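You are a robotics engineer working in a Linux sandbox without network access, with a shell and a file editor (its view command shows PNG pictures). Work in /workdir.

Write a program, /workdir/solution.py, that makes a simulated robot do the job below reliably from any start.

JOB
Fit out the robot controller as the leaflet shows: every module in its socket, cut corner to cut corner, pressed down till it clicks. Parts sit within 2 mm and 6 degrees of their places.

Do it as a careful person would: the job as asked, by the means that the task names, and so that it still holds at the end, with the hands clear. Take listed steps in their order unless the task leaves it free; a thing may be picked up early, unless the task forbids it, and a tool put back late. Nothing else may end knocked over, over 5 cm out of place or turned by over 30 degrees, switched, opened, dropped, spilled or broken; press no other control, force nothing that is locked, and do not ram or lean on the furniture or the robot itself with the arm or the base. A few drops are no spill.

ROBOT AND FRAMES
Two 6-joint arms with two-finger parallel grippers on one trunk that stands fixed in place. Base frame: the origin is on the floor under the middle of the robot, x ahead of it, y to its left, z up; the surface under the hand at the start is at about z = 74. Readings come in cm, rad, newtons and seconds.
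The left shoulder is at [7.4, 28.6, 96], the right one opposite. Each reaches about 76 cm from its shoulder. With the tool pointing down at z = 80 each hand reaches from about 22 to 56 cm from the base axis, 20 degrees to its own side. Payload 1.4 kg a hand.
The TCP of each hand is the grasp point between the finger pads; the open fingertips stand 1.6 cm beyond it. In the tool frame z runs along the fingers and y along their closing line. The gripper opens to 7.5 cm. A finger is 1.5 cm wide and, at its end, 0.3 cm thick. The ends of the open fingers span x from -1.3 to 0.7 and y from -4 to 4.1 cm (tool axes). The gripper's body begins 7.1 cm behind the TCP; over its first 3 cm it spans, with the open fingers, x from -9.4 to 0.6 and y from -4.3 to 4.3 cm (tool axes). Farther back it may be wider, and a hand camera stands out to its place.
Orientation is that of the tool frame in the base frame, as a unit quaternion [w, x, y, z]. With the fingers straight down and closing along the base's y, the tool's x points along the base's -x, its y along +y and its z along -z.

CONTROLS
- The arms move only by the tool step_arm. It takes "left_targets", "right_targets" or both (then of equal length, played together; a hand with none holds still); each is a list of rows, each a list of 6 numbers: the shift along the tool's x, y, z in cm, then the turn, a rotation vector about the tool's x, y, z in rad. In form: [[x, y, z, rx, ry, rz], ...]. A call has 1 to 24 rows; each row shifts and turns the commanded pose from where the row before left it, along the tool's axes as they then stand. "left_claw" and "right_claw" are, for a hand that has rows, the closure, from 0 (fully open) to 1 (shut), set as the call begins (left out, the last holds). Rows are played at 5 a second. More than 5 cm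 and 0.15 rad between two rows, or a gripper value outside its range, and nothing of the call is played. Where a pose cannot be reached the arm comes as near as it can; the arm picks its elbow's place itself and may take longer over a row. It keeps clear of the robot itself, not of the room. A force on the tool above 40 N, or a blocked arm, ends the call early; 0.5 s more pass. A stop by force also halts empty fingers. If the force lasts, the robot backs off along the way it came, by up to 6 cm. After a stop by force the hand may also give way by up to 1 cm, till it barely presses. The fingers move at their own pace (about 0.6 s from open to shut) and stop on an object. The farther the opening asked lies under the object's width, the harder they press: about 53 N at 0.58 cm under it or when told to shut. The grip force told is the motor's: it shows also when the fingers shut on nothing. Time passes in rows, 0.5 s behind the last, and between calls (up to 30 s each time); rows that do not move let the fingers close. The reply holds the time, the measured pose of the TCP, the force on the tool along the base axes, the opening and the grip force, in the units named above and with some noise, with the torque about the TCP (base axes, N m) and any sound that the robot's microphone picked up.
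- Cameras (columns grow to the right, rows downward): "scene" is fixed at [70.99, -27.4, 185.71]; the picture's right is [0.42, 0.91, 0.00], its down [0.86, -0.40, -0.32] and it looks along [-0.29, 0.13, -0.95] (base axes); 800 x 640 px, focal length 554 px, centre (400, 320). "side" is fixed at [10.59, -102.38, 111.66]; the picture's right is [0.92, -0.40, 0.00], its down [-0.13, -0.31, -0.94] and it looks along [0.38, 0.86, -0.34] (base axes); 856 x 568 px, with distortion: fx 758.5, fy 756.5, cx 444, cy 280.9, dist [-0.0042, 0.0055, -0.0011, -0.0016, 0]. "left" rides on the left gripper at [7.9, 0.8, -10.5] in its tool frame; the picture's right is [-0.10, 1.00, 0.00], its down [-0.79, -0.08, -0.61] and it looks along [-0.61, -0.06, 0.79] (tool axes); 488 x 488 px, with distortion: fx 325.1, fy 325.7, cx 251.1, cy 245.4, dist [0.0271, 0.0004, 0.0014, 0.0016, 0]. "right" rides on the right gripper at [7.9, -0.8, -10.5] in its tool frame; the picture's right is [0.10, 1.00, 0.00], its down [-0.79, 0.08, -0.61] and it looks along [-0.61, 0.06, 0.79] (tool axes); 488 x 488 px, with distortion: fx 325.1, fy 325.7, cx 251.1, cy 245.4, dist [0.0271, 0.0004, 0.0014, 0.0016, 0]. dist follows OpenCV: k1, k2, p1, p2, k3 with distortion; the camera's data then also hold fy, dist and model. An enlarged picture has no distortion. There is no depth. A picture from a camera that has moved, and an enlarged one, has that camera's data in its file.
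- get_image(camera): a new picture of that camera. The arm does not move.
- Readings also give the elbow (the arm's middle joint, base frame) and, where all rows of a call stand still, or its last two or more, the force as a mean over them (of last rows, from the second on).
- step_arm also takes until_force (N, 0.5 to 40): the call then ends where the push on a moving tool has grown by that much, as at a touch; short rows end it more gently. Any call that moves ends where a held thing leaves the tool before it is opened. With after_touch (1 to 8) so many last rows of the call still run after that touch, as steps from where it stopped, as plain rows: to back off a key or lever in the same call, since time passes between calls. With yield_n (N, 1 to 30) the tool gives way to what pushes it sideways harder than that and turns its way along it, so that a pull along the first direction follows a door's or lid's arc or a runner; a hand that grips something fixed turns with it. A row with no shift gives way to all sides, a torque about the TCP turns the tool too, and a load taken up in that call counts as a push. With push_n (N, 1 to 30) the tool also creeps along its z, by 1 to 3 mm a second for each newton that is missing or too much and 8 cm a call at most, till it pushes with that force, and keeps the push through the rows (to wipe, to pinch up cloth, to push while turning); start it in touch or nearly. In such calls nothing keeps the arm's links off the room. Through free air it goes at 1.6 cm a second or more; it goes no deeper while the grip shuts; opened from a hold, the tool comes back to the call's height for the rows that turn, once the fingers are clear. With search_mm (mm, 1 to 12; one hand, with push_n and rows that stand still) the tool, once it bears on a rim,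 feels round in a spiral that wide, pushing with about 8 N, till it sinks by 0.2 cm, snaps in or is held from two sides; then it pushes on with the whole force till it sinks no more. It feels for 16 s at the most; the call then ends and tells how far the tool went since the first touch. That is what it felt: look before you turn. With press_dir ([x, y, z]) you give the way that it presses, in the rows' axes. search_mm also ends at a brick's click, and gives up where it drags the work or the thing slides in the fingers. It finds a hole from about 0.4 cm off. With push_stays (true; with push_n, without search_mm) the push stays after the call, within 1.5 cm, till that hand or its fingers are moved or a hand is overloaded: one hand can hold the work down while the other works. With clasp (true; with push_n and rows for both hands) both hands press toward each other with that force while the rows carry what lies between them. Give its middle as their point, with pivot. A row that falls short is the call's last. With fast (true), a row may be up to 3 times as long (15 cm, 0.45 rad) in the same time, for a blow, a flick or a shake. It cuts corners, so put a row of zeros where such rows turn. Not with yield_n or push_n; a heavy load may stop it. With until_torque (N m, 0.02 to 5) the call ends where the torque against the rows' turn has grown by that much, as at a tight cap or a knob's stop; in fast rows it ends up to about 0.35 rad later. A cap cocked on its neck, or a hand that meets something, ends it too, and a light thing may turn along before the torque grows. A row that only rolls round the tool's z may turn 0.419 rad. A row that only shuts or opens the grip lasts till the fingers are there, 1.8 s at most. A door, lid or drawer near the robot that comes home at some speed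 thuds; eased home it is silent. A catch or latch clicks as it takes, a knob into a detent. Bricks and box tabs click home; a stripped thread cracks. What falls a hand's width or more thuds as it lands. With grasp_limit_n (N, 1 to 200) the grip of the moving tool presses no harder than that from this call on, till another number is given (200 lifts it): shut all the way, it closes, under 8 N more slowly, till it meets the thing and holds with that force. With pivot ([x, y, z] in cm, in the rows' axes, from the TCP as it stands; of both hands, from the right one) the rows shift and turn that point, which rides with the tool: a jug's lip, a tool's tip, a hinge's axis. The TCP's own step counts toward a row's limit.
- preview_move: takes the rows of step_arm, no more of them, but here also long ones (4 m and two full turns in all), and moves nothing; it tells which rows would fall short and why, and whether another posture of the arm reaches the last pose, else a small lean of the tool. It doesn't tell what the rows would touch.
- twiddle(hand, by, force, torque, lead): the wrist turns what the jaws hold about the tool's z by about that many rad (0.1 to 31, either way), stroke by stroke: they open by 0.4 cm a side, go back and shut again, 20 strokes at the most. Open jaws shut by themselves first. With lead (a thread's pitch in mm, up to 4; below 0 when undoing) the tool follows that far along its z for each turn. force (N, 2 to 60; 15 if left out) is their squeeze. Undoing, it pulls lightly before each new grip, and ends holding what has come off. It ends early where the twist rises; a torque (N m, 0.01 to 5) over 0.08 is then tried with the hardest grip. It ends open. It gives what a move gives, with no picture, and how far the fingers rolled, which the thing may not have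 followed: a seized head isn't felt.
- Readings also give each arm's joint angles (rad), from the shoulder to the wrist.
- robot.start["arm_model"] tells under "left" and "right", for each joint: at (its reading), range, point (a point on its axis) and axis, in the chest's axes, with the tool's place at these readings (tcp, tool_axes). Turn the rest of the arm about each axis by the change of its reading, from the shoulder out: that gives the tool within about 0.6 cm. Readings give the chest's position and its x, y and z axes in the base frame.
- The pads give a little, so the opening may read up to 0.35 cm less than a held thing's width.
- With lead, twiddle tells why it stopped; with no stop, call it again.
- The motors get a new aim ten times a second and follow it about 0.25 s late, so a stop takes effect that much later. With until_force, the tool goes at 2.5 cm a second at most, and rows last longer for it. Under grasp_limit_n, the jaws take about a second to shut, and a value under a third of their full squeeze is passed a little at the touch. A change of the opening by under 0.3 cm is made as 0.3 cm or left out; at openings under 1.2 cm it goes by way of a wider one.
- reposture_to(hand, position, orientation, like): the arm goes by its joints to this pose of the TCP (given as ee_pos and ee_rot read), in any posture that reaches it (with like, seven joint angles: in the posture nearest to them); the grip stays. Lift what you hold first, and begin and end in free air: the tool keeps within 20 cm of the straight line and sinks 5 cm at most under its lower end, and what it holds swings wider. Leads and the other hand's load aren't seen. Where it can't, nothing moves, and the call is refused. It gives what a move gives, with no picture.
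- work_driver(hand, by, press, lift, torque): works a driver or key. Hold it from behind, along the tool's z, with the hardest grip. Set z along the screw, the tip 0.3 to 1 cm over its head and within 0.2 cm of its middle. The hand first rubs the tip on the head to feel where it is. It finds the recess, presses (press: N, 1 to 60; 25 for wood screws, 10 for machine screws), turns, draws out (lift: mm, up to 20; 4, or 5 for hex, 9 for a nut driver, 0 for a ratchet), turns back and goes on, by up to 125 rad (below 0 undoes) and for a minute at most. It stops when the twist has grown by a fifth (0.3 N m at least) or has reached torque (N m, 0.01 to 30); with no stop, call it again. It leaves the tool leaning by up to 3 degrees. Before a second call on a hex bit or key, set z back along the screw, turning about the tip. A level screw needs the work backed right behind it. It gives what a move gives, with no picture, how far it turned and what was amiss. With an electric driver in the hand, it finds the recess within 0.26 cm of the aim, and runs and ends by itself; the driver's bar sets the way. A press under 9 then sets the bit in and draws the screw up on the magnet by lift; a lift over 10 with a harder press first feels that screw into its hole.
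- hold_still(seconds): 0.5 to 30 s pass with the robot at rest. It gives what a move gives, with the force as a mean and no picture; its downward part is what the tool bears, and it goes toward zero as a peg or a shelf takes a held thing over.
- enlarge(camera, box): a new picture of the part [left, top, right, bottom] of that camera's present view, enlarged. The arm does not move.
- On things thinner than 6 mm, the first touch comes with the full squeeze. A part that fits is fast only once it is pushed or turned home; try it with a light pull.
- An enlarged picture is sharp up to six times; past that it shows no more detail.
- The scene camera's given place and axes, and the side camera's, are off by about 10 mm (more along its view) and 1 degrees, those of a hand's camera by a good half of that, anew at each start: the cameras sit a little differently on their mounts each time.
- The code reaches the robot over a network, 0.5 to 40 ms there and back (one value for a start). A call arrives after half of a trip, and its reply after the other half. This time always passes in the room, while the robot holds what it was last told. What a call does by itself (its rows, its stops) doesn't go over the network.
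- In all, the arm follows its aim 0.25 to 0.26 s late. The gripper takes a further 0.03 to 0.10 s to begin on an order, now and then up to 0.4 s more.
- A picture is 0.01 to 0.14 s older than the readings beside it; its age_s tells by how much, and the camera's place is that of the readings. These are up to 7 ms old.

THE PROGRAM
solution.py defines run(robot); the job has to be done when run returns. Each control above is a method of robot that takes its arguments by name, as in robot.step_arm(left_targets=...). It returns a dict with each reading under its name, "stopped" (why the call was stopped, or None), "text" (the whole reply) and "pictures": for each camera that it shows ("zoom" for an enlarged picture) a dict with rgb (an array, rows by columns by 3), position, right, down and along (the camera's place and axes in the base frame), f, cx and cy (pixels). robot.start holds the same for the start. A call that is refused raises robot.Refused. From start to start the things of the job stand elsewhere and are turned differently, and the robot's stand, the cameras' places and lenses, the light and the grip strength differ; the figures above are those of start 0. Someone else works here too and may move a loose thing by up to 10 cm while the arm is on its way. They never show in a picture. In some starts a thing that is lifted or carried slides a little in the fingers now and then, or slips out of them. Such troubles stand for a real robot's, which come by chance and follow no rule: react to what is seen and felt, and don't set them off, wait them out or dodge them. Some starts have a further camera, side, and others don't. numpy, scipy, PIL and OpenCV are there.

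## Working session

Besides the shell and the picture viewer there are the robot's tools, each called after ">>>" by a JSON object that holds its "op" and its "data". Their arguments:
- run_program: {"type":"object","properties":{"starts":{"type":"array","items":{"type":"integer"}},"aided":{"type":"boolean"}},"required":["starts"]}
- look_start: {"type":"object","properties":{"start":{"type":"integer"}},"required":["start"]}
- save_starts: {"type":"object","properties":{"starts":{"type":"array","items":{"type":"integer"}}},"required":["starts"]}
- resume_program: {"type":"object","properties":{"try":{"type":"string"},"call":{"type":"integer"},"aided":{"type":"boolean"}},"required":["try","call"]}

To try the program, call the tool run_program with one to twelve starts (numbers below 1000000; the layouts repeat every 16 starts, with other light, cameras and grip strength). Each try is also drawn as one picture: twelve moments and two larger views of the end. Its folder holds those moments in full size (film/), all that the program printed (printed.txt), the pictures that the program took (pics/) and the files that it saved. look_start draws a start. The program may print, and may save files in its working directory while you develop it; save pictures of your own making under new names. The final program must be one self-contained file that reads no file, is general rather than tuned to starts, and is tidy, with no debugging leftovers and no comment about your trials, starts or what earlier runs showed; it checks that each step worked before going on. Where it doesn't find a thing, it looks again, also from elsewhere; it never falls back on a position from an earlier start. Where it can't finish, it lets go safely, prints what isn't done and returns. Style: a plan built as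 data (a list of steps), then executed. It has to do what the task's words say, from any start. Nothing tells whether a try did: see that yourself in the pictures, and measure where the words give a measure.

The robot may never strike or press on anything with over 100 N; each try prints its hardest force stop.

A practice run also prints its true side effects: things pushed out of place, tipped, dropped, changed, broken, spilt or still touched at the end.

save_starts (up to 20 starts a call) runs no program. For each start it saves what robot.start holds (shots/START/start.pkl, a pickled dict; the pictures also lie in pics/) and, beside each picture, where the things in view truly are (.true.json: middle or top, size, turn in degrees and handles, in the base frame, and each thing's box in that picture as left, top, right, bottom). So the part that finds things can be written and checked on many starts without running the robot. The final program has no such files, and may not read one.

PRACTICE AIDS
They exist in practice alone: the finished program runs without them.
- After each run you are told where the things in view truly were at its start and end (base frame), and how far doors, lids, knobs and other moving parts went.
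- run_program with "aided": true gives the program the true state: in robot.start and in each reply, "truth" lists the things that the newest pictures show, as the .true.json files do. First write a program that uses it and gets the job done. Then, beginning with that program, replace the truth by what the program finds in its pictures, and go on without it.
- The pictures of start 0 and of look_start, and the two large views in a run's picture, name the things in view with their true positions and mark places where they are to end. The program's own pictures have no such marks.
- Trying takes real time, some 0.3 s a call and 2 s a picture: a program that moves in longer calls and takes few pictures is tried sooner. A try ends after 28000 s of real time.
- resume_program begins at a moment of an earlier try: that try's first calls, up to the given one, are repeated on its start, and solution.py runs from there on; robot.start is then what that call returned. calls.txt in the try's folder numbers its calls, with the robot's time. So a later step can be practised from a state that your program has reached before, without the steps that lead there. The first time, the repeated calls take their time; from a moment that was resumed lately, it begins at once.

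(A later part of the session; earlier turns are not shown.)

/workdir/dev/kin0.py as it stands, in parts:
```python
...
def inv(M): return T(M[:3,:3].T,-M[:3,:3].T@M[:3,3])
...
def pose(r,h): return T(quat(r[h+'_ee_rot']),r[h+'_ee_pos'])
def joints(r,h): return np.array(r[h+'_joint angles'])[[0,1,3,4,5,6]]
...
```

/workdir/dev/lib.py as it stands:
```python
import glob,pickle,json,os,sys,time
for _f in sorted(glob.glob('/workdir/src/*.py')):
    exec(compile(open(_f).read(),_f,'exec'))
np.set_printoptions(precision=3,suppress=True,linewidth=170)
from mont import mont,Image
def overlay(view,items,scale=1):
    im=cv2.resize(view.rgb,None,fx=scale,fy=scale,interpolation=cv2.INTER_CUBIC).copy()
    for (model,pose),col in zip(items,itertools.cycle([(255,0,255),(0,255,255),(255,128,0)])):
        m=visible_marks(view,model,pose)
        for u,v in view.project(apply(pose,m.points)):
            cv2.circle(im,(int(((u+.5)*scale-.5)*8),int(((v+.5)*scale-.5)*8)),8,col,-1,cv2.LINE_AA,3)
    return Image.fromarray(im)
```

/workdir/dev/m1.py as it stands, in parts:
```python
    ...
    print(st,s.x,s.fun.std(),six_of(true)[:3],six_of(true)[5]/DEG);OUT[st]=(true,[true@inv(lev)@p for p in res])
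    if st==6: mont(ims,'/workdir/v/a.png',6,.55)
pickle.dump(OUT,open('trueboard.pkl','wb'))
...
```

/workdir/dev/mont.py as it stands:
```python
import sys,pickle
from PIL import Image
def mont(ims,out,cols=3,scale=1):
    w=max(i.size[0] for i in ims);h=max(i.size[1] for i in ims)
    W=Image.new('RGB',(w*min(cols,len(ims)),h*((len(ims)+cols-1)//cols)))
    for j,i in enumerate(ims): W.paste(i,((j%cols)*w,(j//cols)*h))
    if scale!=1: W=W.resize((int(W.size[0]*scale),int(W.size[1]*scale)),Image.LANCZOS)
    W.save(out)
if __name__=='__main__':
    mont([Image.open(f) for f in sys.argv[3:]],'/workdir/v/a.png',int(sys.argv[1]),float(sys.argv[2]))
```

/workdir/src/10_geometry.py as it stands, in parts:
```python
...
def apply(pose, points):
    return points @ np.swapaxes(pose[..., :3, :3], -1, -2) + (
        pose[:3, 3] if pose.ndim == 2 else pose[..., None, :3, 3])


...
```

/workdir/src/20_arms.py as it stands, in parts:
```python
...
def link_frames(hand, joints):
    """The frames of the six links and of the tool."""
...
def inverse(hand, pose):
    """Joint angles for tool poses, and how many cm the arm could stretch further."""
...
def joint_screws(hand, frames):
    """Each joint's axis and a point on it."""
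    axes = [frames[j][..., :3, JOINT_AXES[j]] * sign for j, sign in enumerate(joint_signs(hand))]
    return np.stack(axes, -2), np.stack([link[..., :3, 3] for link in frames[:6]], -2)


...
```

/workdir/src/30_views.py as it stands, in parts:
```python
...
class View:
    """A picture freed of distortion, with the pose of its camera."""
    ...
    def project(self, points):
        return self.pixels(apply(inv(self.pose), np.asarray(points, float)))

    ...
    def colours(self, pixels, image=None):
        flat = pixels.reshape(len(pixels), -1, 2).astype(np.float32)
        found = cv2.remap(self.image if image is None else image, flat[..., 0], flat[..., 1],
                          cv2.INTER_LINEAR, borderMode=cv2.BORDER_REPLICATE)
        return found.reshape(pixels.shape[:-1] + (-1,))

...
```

```bash
cd /workdir/runs/005_start8; grep -v -E "pic |grip|^right|chest|elbow|angles|allow| f left" out.txt | cut -c1-170; cd /workdir/dev; cat > g1.py <<'E'
from lib import *
import kin0
L=pickle.load(open('/workdir/runs/005_start8/log.pkl','rb'));ims=[]
for j,e in enumerate([e for e in L if 'pic' in e and e['tag']=='grip']):
    if j==4: continue
    v=View(e['pic']);tool=kin0.pose(e['state'],'left');ax=0 if j<2 else 1
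    big=j in(1,3);S=22 if big else 44;N=600
    g=np.mgrid[0:N,0:N];P=np.zeros((N,N,3));x0,z0=((-15,-24) if big else (-11,-11)) if ax==0 else((-13.5,-24) if big else(-7,-11))
    P[...,ax]=g[1]/S+x0;P[...,2]=g[0]/S+z0
    if ax==0: P[...,1]=4*np.sign(apply(inv(tool),v.pose[:3,3])[1])*(not big)
    im=v.colours(v.project(apply(tool,P.reshape(-1,3))).reshape(N,N,2),v.rgb);im=(255*(im/255.)**.6).astype('u1')
    for k in range(-26,16,2 if big else 1):
        u=int((k-x0)*S);w=int((k-z0)*S);cv2.line(im,(u,0),(u,N),(255,255,0) if k==0 else(110,110,160));cv2.line(im,(0,w),(N,w),(255,255,0) if k==0 else(110,110,160));cv2.putText(im,str(k),(u+2,12),0,.4,(255,0,0));cv2.putText(im,str(k),(2,w-2),0,.4,(255,0,0))
    ims.append(Image.fromarray(im))
mont(ims,'/workdir/v/a.png',3)
E
python3 g1.py
```

```text
26 above left t 25.2 err [-0.17  0.17  0.36] [-0.559 -0.057  0.186] F [-1.3, 1.1, 0.6] op 0.0 44.1 None wall 1.6
28 touch left t 28.1 err [ 0.11 -0.07  1.63] [-0.312 -0.015  0.173] F [0.4, 0.0, 1.4] op 0.0 43.6 stopped in row 11 (left hand): the force on the tool changed by as much 
clock: 28.1
left_ee_pos: [35.31, 9.63, 78.23]
left_ee_rot: [0.085, 0.256, 0.962, -0.025]
left_contact_force: [0.4, 0.0, 1.4]
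left_ft_torque: [-0.02, 0.05, 0.03]
left_opening: 0.0
stopped in row 11 (left hand): the force on the tool changed by as much as was asked; the commanded pose now lies on the row's line, as far along as the tool got
after [-0.02  0.    0.  ] [-0.4, 1.3, 0.3]
29 deeper left t 30.3 err [-0.02 -0.03  0.28] [ 0.007 -0.012 -0.14 ] F [-0.7, -0.9, 2.7] op 0.0 44.1 None wall 1.1
30 deeper left t 31.5 err [-0.02 -0.03  0.57] [ 0.007 -0.012 -0.14 ] F [0.5, 0.4, 4.9] op 0.0 43.7 None wall 1.3
31 deeper left t 32.6 err [-0.03 -0.03  0.86] [ 0.007 -0.012 -0.14 ] F [0.4, -0.3, 6.4] op 0.0 43.6 None wall 1.1
32 deeper left t 33.7 err [-0.03 -0.03  1.15] [ 0.007 -0.012 -0.14 ] F [-1.8, 0.7, 8.0] op 0.0 43.6 None wall 1.2
33 deeper left t 34.9 err [-0.03 -0.03  1.44] [ 0.007 -0.012 -0.14 ] F [-0.4, 0.5, 10.2] op 0.0 43.8 None wall 1.4
34 deeper left t 36.0 err [-0.02 -0.03  1.72] [ 0.007 -0.012 -0.14 ] F [-2.2, 1.0, 11.3] op 0.0 43.6 None wall 1.6
35 less left t 37.1 err [-0.01 -0.02  0.57] [-0.032 -0.12  -0.027] F [-0.2, 0.9, 5.5] op 0.0 43.7 None wall 1.2
37 drag left t 38.9 err [ 2.38 -2.02  0.48] [-3.941 -4.567 -0.168] F [0.6, -3.0, 7.1] op 0.0 43.5 None wall 2.4
clock: 38.9
left_ee_pos: [34.67, 12.61, 78.11]
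left_ee_rot: [0.133, 0.255, 0.957, -0.046]
left_contact_force: [0.6, -3.0, 7.1]
left_ft_torque: [0.03, -0.01, 0.03]
left_opening: 0.0
39 up left t 39.9 err [ 0.27 -0.29 -1.23] [-0.596  0.384 -0.204] F [-0.3, 0.0, -0.6] op 0.0 43.8 None wall 1.1
40 far left t 41.4 err [-0.11 -0.17 -1.1 ] [ 0.125  0.169 -0.311] F [-2.5, 0.2, -1.5] op 0.0 43.7 None wall 1.7
4.425448638368344
41 far left t 43.1 err [ 0.03  0.05 -1.1 ] [ 0.107 -0.052  0.164] F [-1.2, 0.7, -1.0] op 0.0 43.9 None wall 1.4
[0.093, 0.798, 0.0, 1.114, 0.705, 1.576, 0.007] 
3.029151675893722
42 far left t 44.2 err [ 0.05 -0.09 -1.05] [ 0.102 -0.163  0.165] F [-2.1, 0.2, 0.6] op 0.0 43.3 None wall 0.7
[0.093, 0.876, 0.0, 0.972, 0.766, 1.576, 0.005] 
1.626866036091151
43 far left t 45.4 err [ 0.19  0.05 -1.04] [ 0.213 -0.168  0.195] F [-1.3, 0.3, -0.8] op 0.0 43.7 None wall 1.0
[0.087, 0.981, 0.0, 0.778, 0.855, 1.574, 0.002] 
0.21908039888835873
44 far left t 46.5 err [ 0.1   0.06 -1.22] [0.233 0.304 0.195] F [2.4, -0.2, 0.4] op 0.0 43.7 None wall 0.8
[0.086, 1.133, 0.0, 0.492, 0.997, 1.574, 0.0] 
-1.1937666964957216
45 far left t 47.2 err [-1.19  0.01 -1.4 ] [0.249 0.665 0.195] F [-1.4, -0.3, -0.3] op 0.0 43.9 None wall 0.9
[0.086, 1.22, 0.0, 0.323, 1.087, 1.574, 0.0] 1
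```

View /workdir/v/a.png

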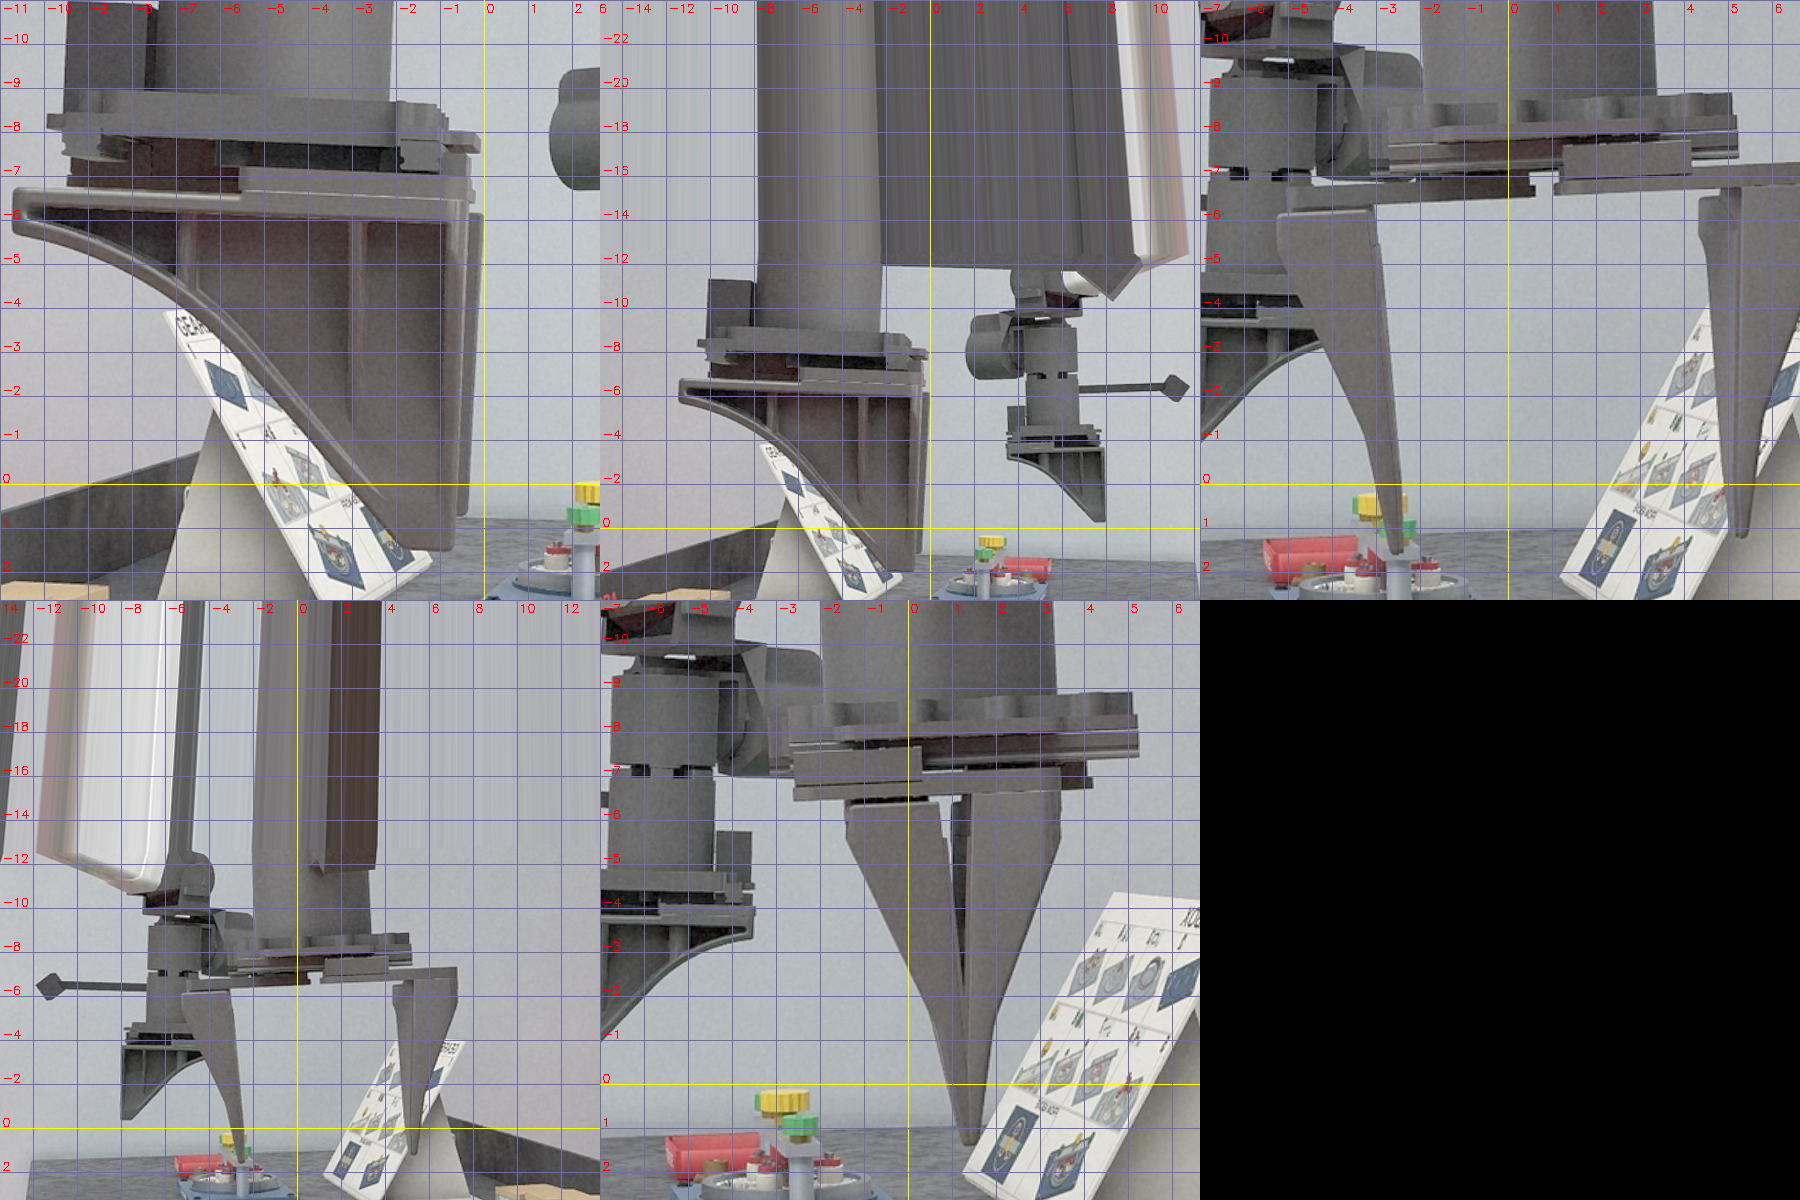

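```bash
cd /workdir
cd dev; cat > k1.py <<'E'
from lib import *
import kin0
for run in('004_start12','004_start6','004_start3','003_start8'):
  L=[e for e in pickle.load(open(f'/workdir/runs/{run}/log.pkl','rb')) if 'pic' not in e]
  for h in HANDS[:1+('004' in run)]:
    q=np.array([kin0.joints(e,h) for e in L]);c=inverse(h,np.array([e['cmd'][h] for e in L]))[0];fr=link_frames(h,q);ax,pt=joint_screws(h,fr)
    F=np.array([e[h+'_contact_force'] for e in L]);M=np.array([e[h+'_ft_torque'] for e in L])
    tau=np.sum(ax*(np.cross((fr[-1][:,None,:3,3]-pt)/100,F[:,None])+M[:,None]),-1);d=c-q
    m=np.array([e['tag'] in('cal','back','x','up','y','-y','-x') for e in L])&(np.abs(np.diff(c,axis=0,prepend=c[:1])).max(1)>0)
    print(run,h,'kp',-(tau*d)[m].sum(0)/(d*d)[m].sum(0),'err sd deg',d[m].std(0)/DEG,'mean',d[m].mean(0)/DEG)
L=[e for e in pickle.load(open(f'/workdir/runs/005_start8/log.pkl','rb')) if e['tag']=='deeper'];h='left'
q=np.array([kin0.joints(e,h) for e in L]);c=inverse(h,np.array([e['cmd'][h] for e in L]))[0];fr=link_frames(h,q);ax,pt=joint_screws(h,fr)
F=np.array([e[h+'_contact_force'] for e in L]);M=np.array([e[h+'_ft_torque'] for e in L]);tau=np.sum(ax*(np.cross((fr[-1][:,None,:3,3]-pt)/100,F[:,None])+M[:,None]),-1)
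print(tau,(c-q),sep='\n')
ims=[]
for s in(8,2,5):
    d=pickle.load(open(f'/workdir/shots/{s}/start.pkl','rb'))
    for h in HANDS: ims.append(Image.fromarray((255*(View(d['pictures'][h]).rgb[170:420]/255.)**.6).astype('u1')))
mont(ims,'/workdir/v/a.png',2,1.6)
E
python3 k1.py
```

```text
004_start12 left kp [10.622  7.435 21.49  -6.964 -2.58   2.579] err sd deg [0.166 0.393 0.476 0.332 0.237 0.212] mean [ 0.041  0.025  0.094 -0.184  0.06   0.028]
004_start12 right kp [ 0.917  1.244 -1.507 -0.287  1.809  1.03 ] err sd deg [0.141 0.886 1.662 1.223 0.181 0.223] mean [ 0.012  0.045 -0.515  0.564  0.2   -0.057]
004_start6 left kp [ 11.61  -22.983  28.554 -20.873  -2.114   1.809] err sd deg [0.138 0.426 0.657 0.438 0.165 0.21 ] mean [ 0.074  0.015 -0.059 -0.125  0.029 -0.161]
004_start6 right kp [ 24.027 -17.177  29.738 -43.48   -9.26    2.004] err sd deg [0.145 0.507 0.528 0.41  0.217 0.21 ] mean [-0.005  0.038 -0.363  0.206  0.016  0.011]
004_start3 left kp [  4.238  -9.799  40.042 -23.967   0.067   2.348] err sd deg [0.162 0.377 0.363 0.316 0.178 0.222] mean [ 0.25   0.153 -0.173  0.079  0.294 -0.18 ]
004_start3 right kp [ -9.581 -13.78   18.906 -20.527  -0.048  -2.609] err sd deg [0.118 0.446 0.531 0.353 0.165 0.179] mean [ 0.026  0.173 -0.442  0.384 -0.093 -0.037]
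003_start8 left kp [ -6.981 -18.062  25.148 -23.738   2.755   2.5  ] err sd deg [0.166 0.209 0.237 0.093 0.057 0.234] mean [-0.01   0.121 -0.322  0.18  -0.358 -0.032]
[[ 0.416 -0.856 -0.463  0.059 -0.223  0.044]
 [-0.229 -1.628 -0.982  0.012  0.074 -0.013]
 [ 0.006 -2.193 -1.407 -0.067 -0.057  0.01 ]
 [ 0.162 -2.295 -0.753  0.528 -0.128  0.019]
 [-0.085 -3.271 -1.703  0.21   0.034  0.006]
 [ 0.136 -3.359 -1.242  0.61  -0.124  0.037]]
[[-0.002  0.007  0.002 -0.01   0.001 -0.001]
 [-0.002  0.014  0.005 -0.018 -0.001 -0.001]
 [-0.002  0.021  0.007 -0.028 -0.001 -0.001]
 [-0.002  0.029  0.01  -0.038 -0.001 -0.001]
 [-0.002  0.036  0.012 -0.048 -0.001 -0.001]
 [-0.002  0.044  0.015 -0.056 -0.001 -0.001]]
```

View /workdir/v/a.png

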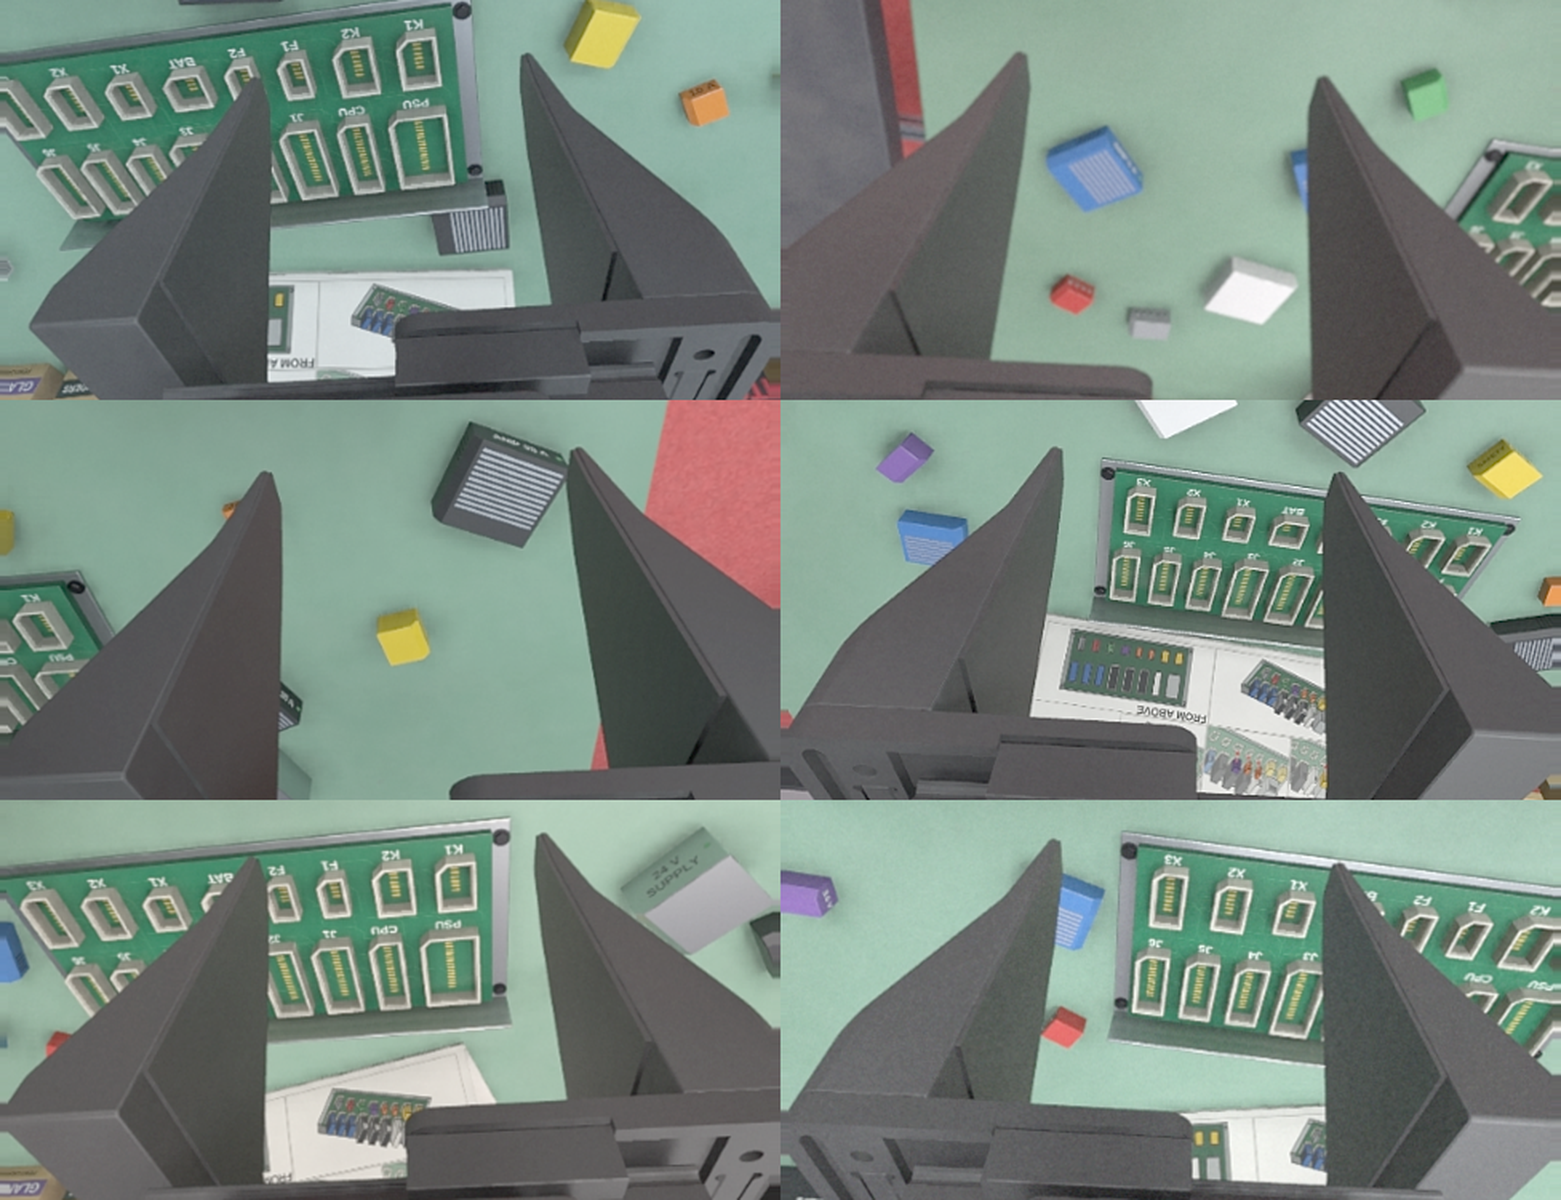

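```bash
cd /workdir && ls -la src dev && wc -l src/*.py
```

```text
dev:
total 520
drwxr-xr-x 3 agent agent   4096 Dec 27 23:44 .
drwxr-xr-x 9 agent agent   4096 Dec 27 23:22 ..
drwxr-xr-x 2 agent agent   4096 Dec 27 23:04 __pycache__
-rw-r--r-- 1 agent agent   4090 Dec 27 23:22 ba.py
-rw-r--r-- 1 agent agent   1895 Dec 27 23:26 ba2.py
-rw-r--r-- 1 agent agent    552 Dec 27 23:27 board.npy
-rw-r--r-- 1 agent agent 373431 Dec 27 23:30 em.pkl
-rw-r--r-- 1 agent agent   1420 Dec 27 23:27 em.py
-rw-r--r-- 1 agent agent    917 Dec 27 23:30 em2.py
-rw-r--r-- 1 agent agent   2048 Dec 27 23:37 em3.py
-rw-r--r-- 1 agent agent   1967 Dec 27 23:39 em4.py
-rw-r--r-- 1 agent agent    556 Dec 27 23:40 em5.py
-rw-r--r-- 1 agent agent  62880 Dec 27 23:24 fits.pkl
-rw-r--r-- 1 agent agent   1046 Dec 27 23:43 g1.py
-rw-r--r-- 1 agent agent   1462 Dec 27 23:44 k1.py
-rw-r--r-- 1 agent agent   2548 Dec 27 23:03 kin0.py
-rw-r--r-- 1 agent agent    665 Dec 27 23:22 lib.py
-rw-r--r-- 1 agent agent   2739 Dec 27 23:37 m1.py
-rw-r--r-- 1 agent agent    510 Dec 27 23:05 mont.py
-rw-r--r-- 1 agent agent   2317 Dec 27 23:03 pr.py
-rw-r--r-- 1 agent agent   1251 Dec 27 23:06 t1.py
-rw-r--r-- 1 agent agent   8306 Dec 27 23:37 trueboard.pkl

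src:
total 36
drwxr-xr-x 2 agent agent  4096 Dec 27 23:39 .
drwxr-xr-x 9 agent agent  4096 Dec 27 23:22 ..
-rw-r--r-- 1 agent agent  3863 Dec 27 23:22 10_geometry.py
-rw-r--r-- 1 agent agent  3843 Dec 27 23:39 20_arms.py
-rw-r--r-- 1 agent agent 10996 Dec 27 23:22 30_views.py
-rw-r--r-- 1 agent agent  5229 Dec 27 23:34 35_models.py
  115 src/10_geometry.py
   81 src/20_arms.py
  226 src/30_views.py
  101 src/35_models.py
  523 total
```

```bash
cd /workdir && cat src/10_geometry.py src/20_arms.py
```

```text
import itertools
import math
from dataclasses import dataclass, field

import cv2
import numpy as np
from scipy.optimize import least_squares, linear_sum_assignment
from scipy.spatial import ConvexHull
from scipy.spatial.transform import Rotation

# ---------------------------------------------------------------- geometry

DEG = math.pi / 180
EX, EY, EZ = np.eye(3)


def rot(vector):
    return Rotation.from_rotvec(np.asarray(vector, float)).as_matrix()


def rotvec(matrix):
    return Rotation.from_matrix(matrix).as_rotvec()


def frame(turn=None, place=None):
    """A 4 x 4 pose, or a stack of them."""
    turn = np.eye(3) if turn is None else np.asarray(turn, float)
    place = np.zeros(3) if place is None else np.asarray(place, float)
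    pose = np.zeros(np.broadcast_shapes(turn.shape[:-2], place.shape[:-1]) + (4, 4))
    pose[..., :3, :3], pose[..., :3, 3], pose[..., 3, 3] = turn, place, 1
    return pose


def shift(vector):
    return frame(None, vector)


def inv(pose):
    back = np.swapaxes(pose[..., :3, :3], -1, -2)
    return frame(back, -(back @ pose[..., :3, 3:])[..., 0])


def apply(pose, points):
    return points @ np.swapaxes(pose[..., :3, :3], -1, -2) + (
        pose[:3, 3] if pose.ndim == 2 else pose[..., None, :3, 3])


def motion(six):
    """The pose for a shift (cm) and a rotation vector (rad)."""
    return frame(rot(six[3:6]), six[:3])


def six_of(pose):
    return np.concatenate([pose[:3, 3], rotvec(pose[:3, :3])])


def apart(a, b):
    """Distance (cm) and angle (degrees) between two poses."""
    d = six_of(inv(a) @ b)
    return float(np.linalg.norm(d[:3])), float(np.linalg.norm(d[3:]) / DEG)


def between(a, b, part):
    turn = rotvec(a[:3, :3].T @ b[:3, :3])
    return frame(a[:3, :3] @ rot(turn * part), a[:3, 3] * (1 - part) + b[:3, 3] * part)


def unit(v):
    return v / (np.linalg.norm(v, axis=-1, keepdims=True) + 1e-12)


class Solid:
    """A convex body: its corners, face planes and edges."""

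    def __init__(self, points):
        points = np.asarray(points, float)
        hull = ConvexHull(points)
        planes = []
        for plane in hull.equations:
            if not any(np.allclose(plane, other, atol=1e-6) for other in planes):
                planes.append(plane)
        self.corners = points[hull.vertices]
        self.normals, self.offsets = np.array(planes)[:, :3], np.array(planes)[:, 3]
        self.middle = self.corners.mean(0)
        self.radius = np.linalg.norm(self.corners - self.middle, axis=1).max()
        on = np.abs(self.corners @ self.normals.T + self.offsets) < 1e-5
        self.faces = [np.flatnonzero(column) for column in on.T]
        self.edges = []
        for i, j in itertools.combinations(range(len(planes)), 2):
            ends = np.flatnonzero(on[:, i] & on[:, j])
            if len(ends) == 2:
                self.edges.append((*self.corners[ends], i, j))

    def gap(self, points):
        """How far points lie outside (never overrated); negative inside."""
        return (points @ self.normals.T + self.offsets).max(-1)

    def hides(self, eye, points, margin=0.0):
        """Whether the body, grown by margin, cuts the sight lines from eye to points."""
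        start = self.normals @ eye + self.offsets - margin
        rate = (points - eye) @ self.normals.T
        rate = np.where(np.abs(rate) < 1e-9, 1e-9, rate)
        cut = -start / rate
        enter = np.where(rate < 0, cut, 0).max(-1)
        leave = np.where(rate > 0, cut, 1).min(-1)
        return np.maximum(enter, 0) < np.minimum(leave, 1)

    def skin(self, spacing):
        """Points along all edges."""
        lines = [np.linspace(a, b, int(np.linalg.norm(b - a) / spacing) + 2) for a, b, _, _ in self.edges]
        return np.unique(np.round(np.vstack(lines), 4), axis=0)


def box(low, high):
    return Solid(list(itertools.product(*zip(low, high))))

# ---------------------------------------------------------------- the arms

HANDS = ("left", "right")
SIDE = {"left": 1, "right": -1}
SHOULDER = {hand: np.array([6.0, 30.0 * side, 96.0]) for hand, side in SIDE.items()}
JOINT_LOW = np.array([-2.58309, -1.53589, 0.03491, -1.53589, 0.03491, -2.05949])
JOINT_HIGH = np.array([3.01942, 2.05949, 3.05433, 1.53589, 3.10669, 2.05949])
UPPER_ARM, FOREARM, FOREARM_RISE = 26.4, math.hypot(24.5, 6.0), math.atan2(6.0, 24.5)
DOWN = np.diag([-1.0, 1.0, -1.0])
LINK_SHIFTS = ((2, 0, 0), (0, 0, UPPER_ARM), (24.5, 0, 6), (0, 0, -7.4), (0, 0, 0))
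JOINT_AXES = (2, 1, 1, 1, 0, 2)
JOINT_ZERO = np.array([0, 0, 1, 1, 1, 0]) * math.pi / 2
FLANGE_TO_TCP = frame(DOWN, (-4.4, 0, -16.63))


def spin(axis, angle):
    """Turns about a coordinate axis, for an array of angles."""
    angle = np.asarray(angle, float)
    turn, (i, j) = np.zeros(angle.shape + (3, 3)), ((axis + 1) % 3, (axis + 2) % 3)
    turn[..., axis, axis] = 1
    turn[..., i, i] = turn[..., j, j] = np.cos(angle)
    turn[..., j, i], turn[..., i, j] = np.sin(angle), -np.sin(angle)
    return turn


def joint_signs(hand):
    return np.array([-SIDE[hand], 1, 1, 1, SIDE[hand], SIDE[hand]])


def link_frames(hand, joints):
    """The frames of the six links and of the tool."""
    angles = (np.asarray(joints) - JOINT_ZERO) * joint_signs(hand)
    frames = [frame(spin(2, angles[..., 0]), SHOULDER[hand])]
    for index, offset in enumerate(LINK_SHIFTS, 1):
        frames.append(frames[-1] @ frame(spin(JOINT_AXES[index], angles[..., index]), offset))
    return frames + [frames[-1] @ FLANGE_TO_TCP]


def forward(hand, joints):
    return link_frames(hand, joints)[-1]


def inverse(hand, pose):
    """Joint angles for tool poses, and how many cm the arm could stretch further."""
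    axes, side = pose[..., :3, :3], SIDE[hand]
    wrist = pose[..., :3, 3] - 4.4 * axes[..., 0] - 16.63 * axes[..., 2] - SHOULDER[hand]
    bearing = np.arctan2(wrist[..., 1], wrist[..., 0])
    c, s = np.cos(bearing)[..., None], np.sin(bearing)[..., None]
    out, across, up = (axes[..., 0, :] * c + axes[..., 1, :] * s, axes[..., 1, :] * c - axes[..., 0, :] * s,
                       axes[..., 2, :])
    tilt = np.arctan2(out[..., 2], -up[..., 2])
    far = np.hypot(wrist[..., 0], wrist[..., 1]) - 2 - 7.4 * np.sin(tilt)
    high = wrist[..., 2] + 7.4 * np.cos(tilt)
    span = np.hypot(far, high)
    bend = np.arccos(np.clip((span ** 2 - UPPER_ARM ** 2 - FOREARM ** 2) / (2 * UPPER_ARM * FOREARM), -1, 1))
    lift = np.arctan2(far, high) - np.arctan2(FOREARM * np.sin(bend), UPPER_ARM + FOREARM * np.cos(bend))
    ahead = out * np.cos(tilt)[..., None] + up * np.sin(tilt)[..., None]
    joints = np.stack([-side * bearing, lift, bend + FOREARM_RISE, math.pi - tilt - lift - bend - FOREARM_RISE,
                       math.pi / 2 + side * np.arcsin(np.clip(across[..., 2], -1, 1)),
                       side * np.arctan2(-ahead[..., 1], -ahead[..., 0])], -1)
    return joints, UPPER_ARM + FOREARM - span


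def joint_screws(hand, frames):
    """Each joint's axis and a point on it."""
    axes = [frames[j][..., :3, JOINT_AXES[j]] * sign for j, sign in enumerate(joint_signs(hand))]
    return np.stack(axes, -2), np.stack([link[..., :3, 3] for link in frames[:6]], -2)


def weight_torques(hand, joints):
    """Roughly what the links' weight does to each joint (N m)."""
    frames = link_frames(hand, joints)
    axes, points = joint_screws(hand, frames)
    masses = ((1, 1.2, (0, 0, 13)), (2, 1.0, (12, 0, 5)), (3, 0.45, (5, 0, -5)), (4, 0.4, (0, 0, 0)),
              (5, 0.7, (0, 0, -6)))
    total = 0
    for link, mass, middle in masses:
        lever = (frames[link] @ (*middle, 1))[..., None, :3] - points
        total = total + np.sum(np.cross(lever, -0.0981 * mass * EZ) * axes, -1) * (np.arange(6) <= link)
    return total
```

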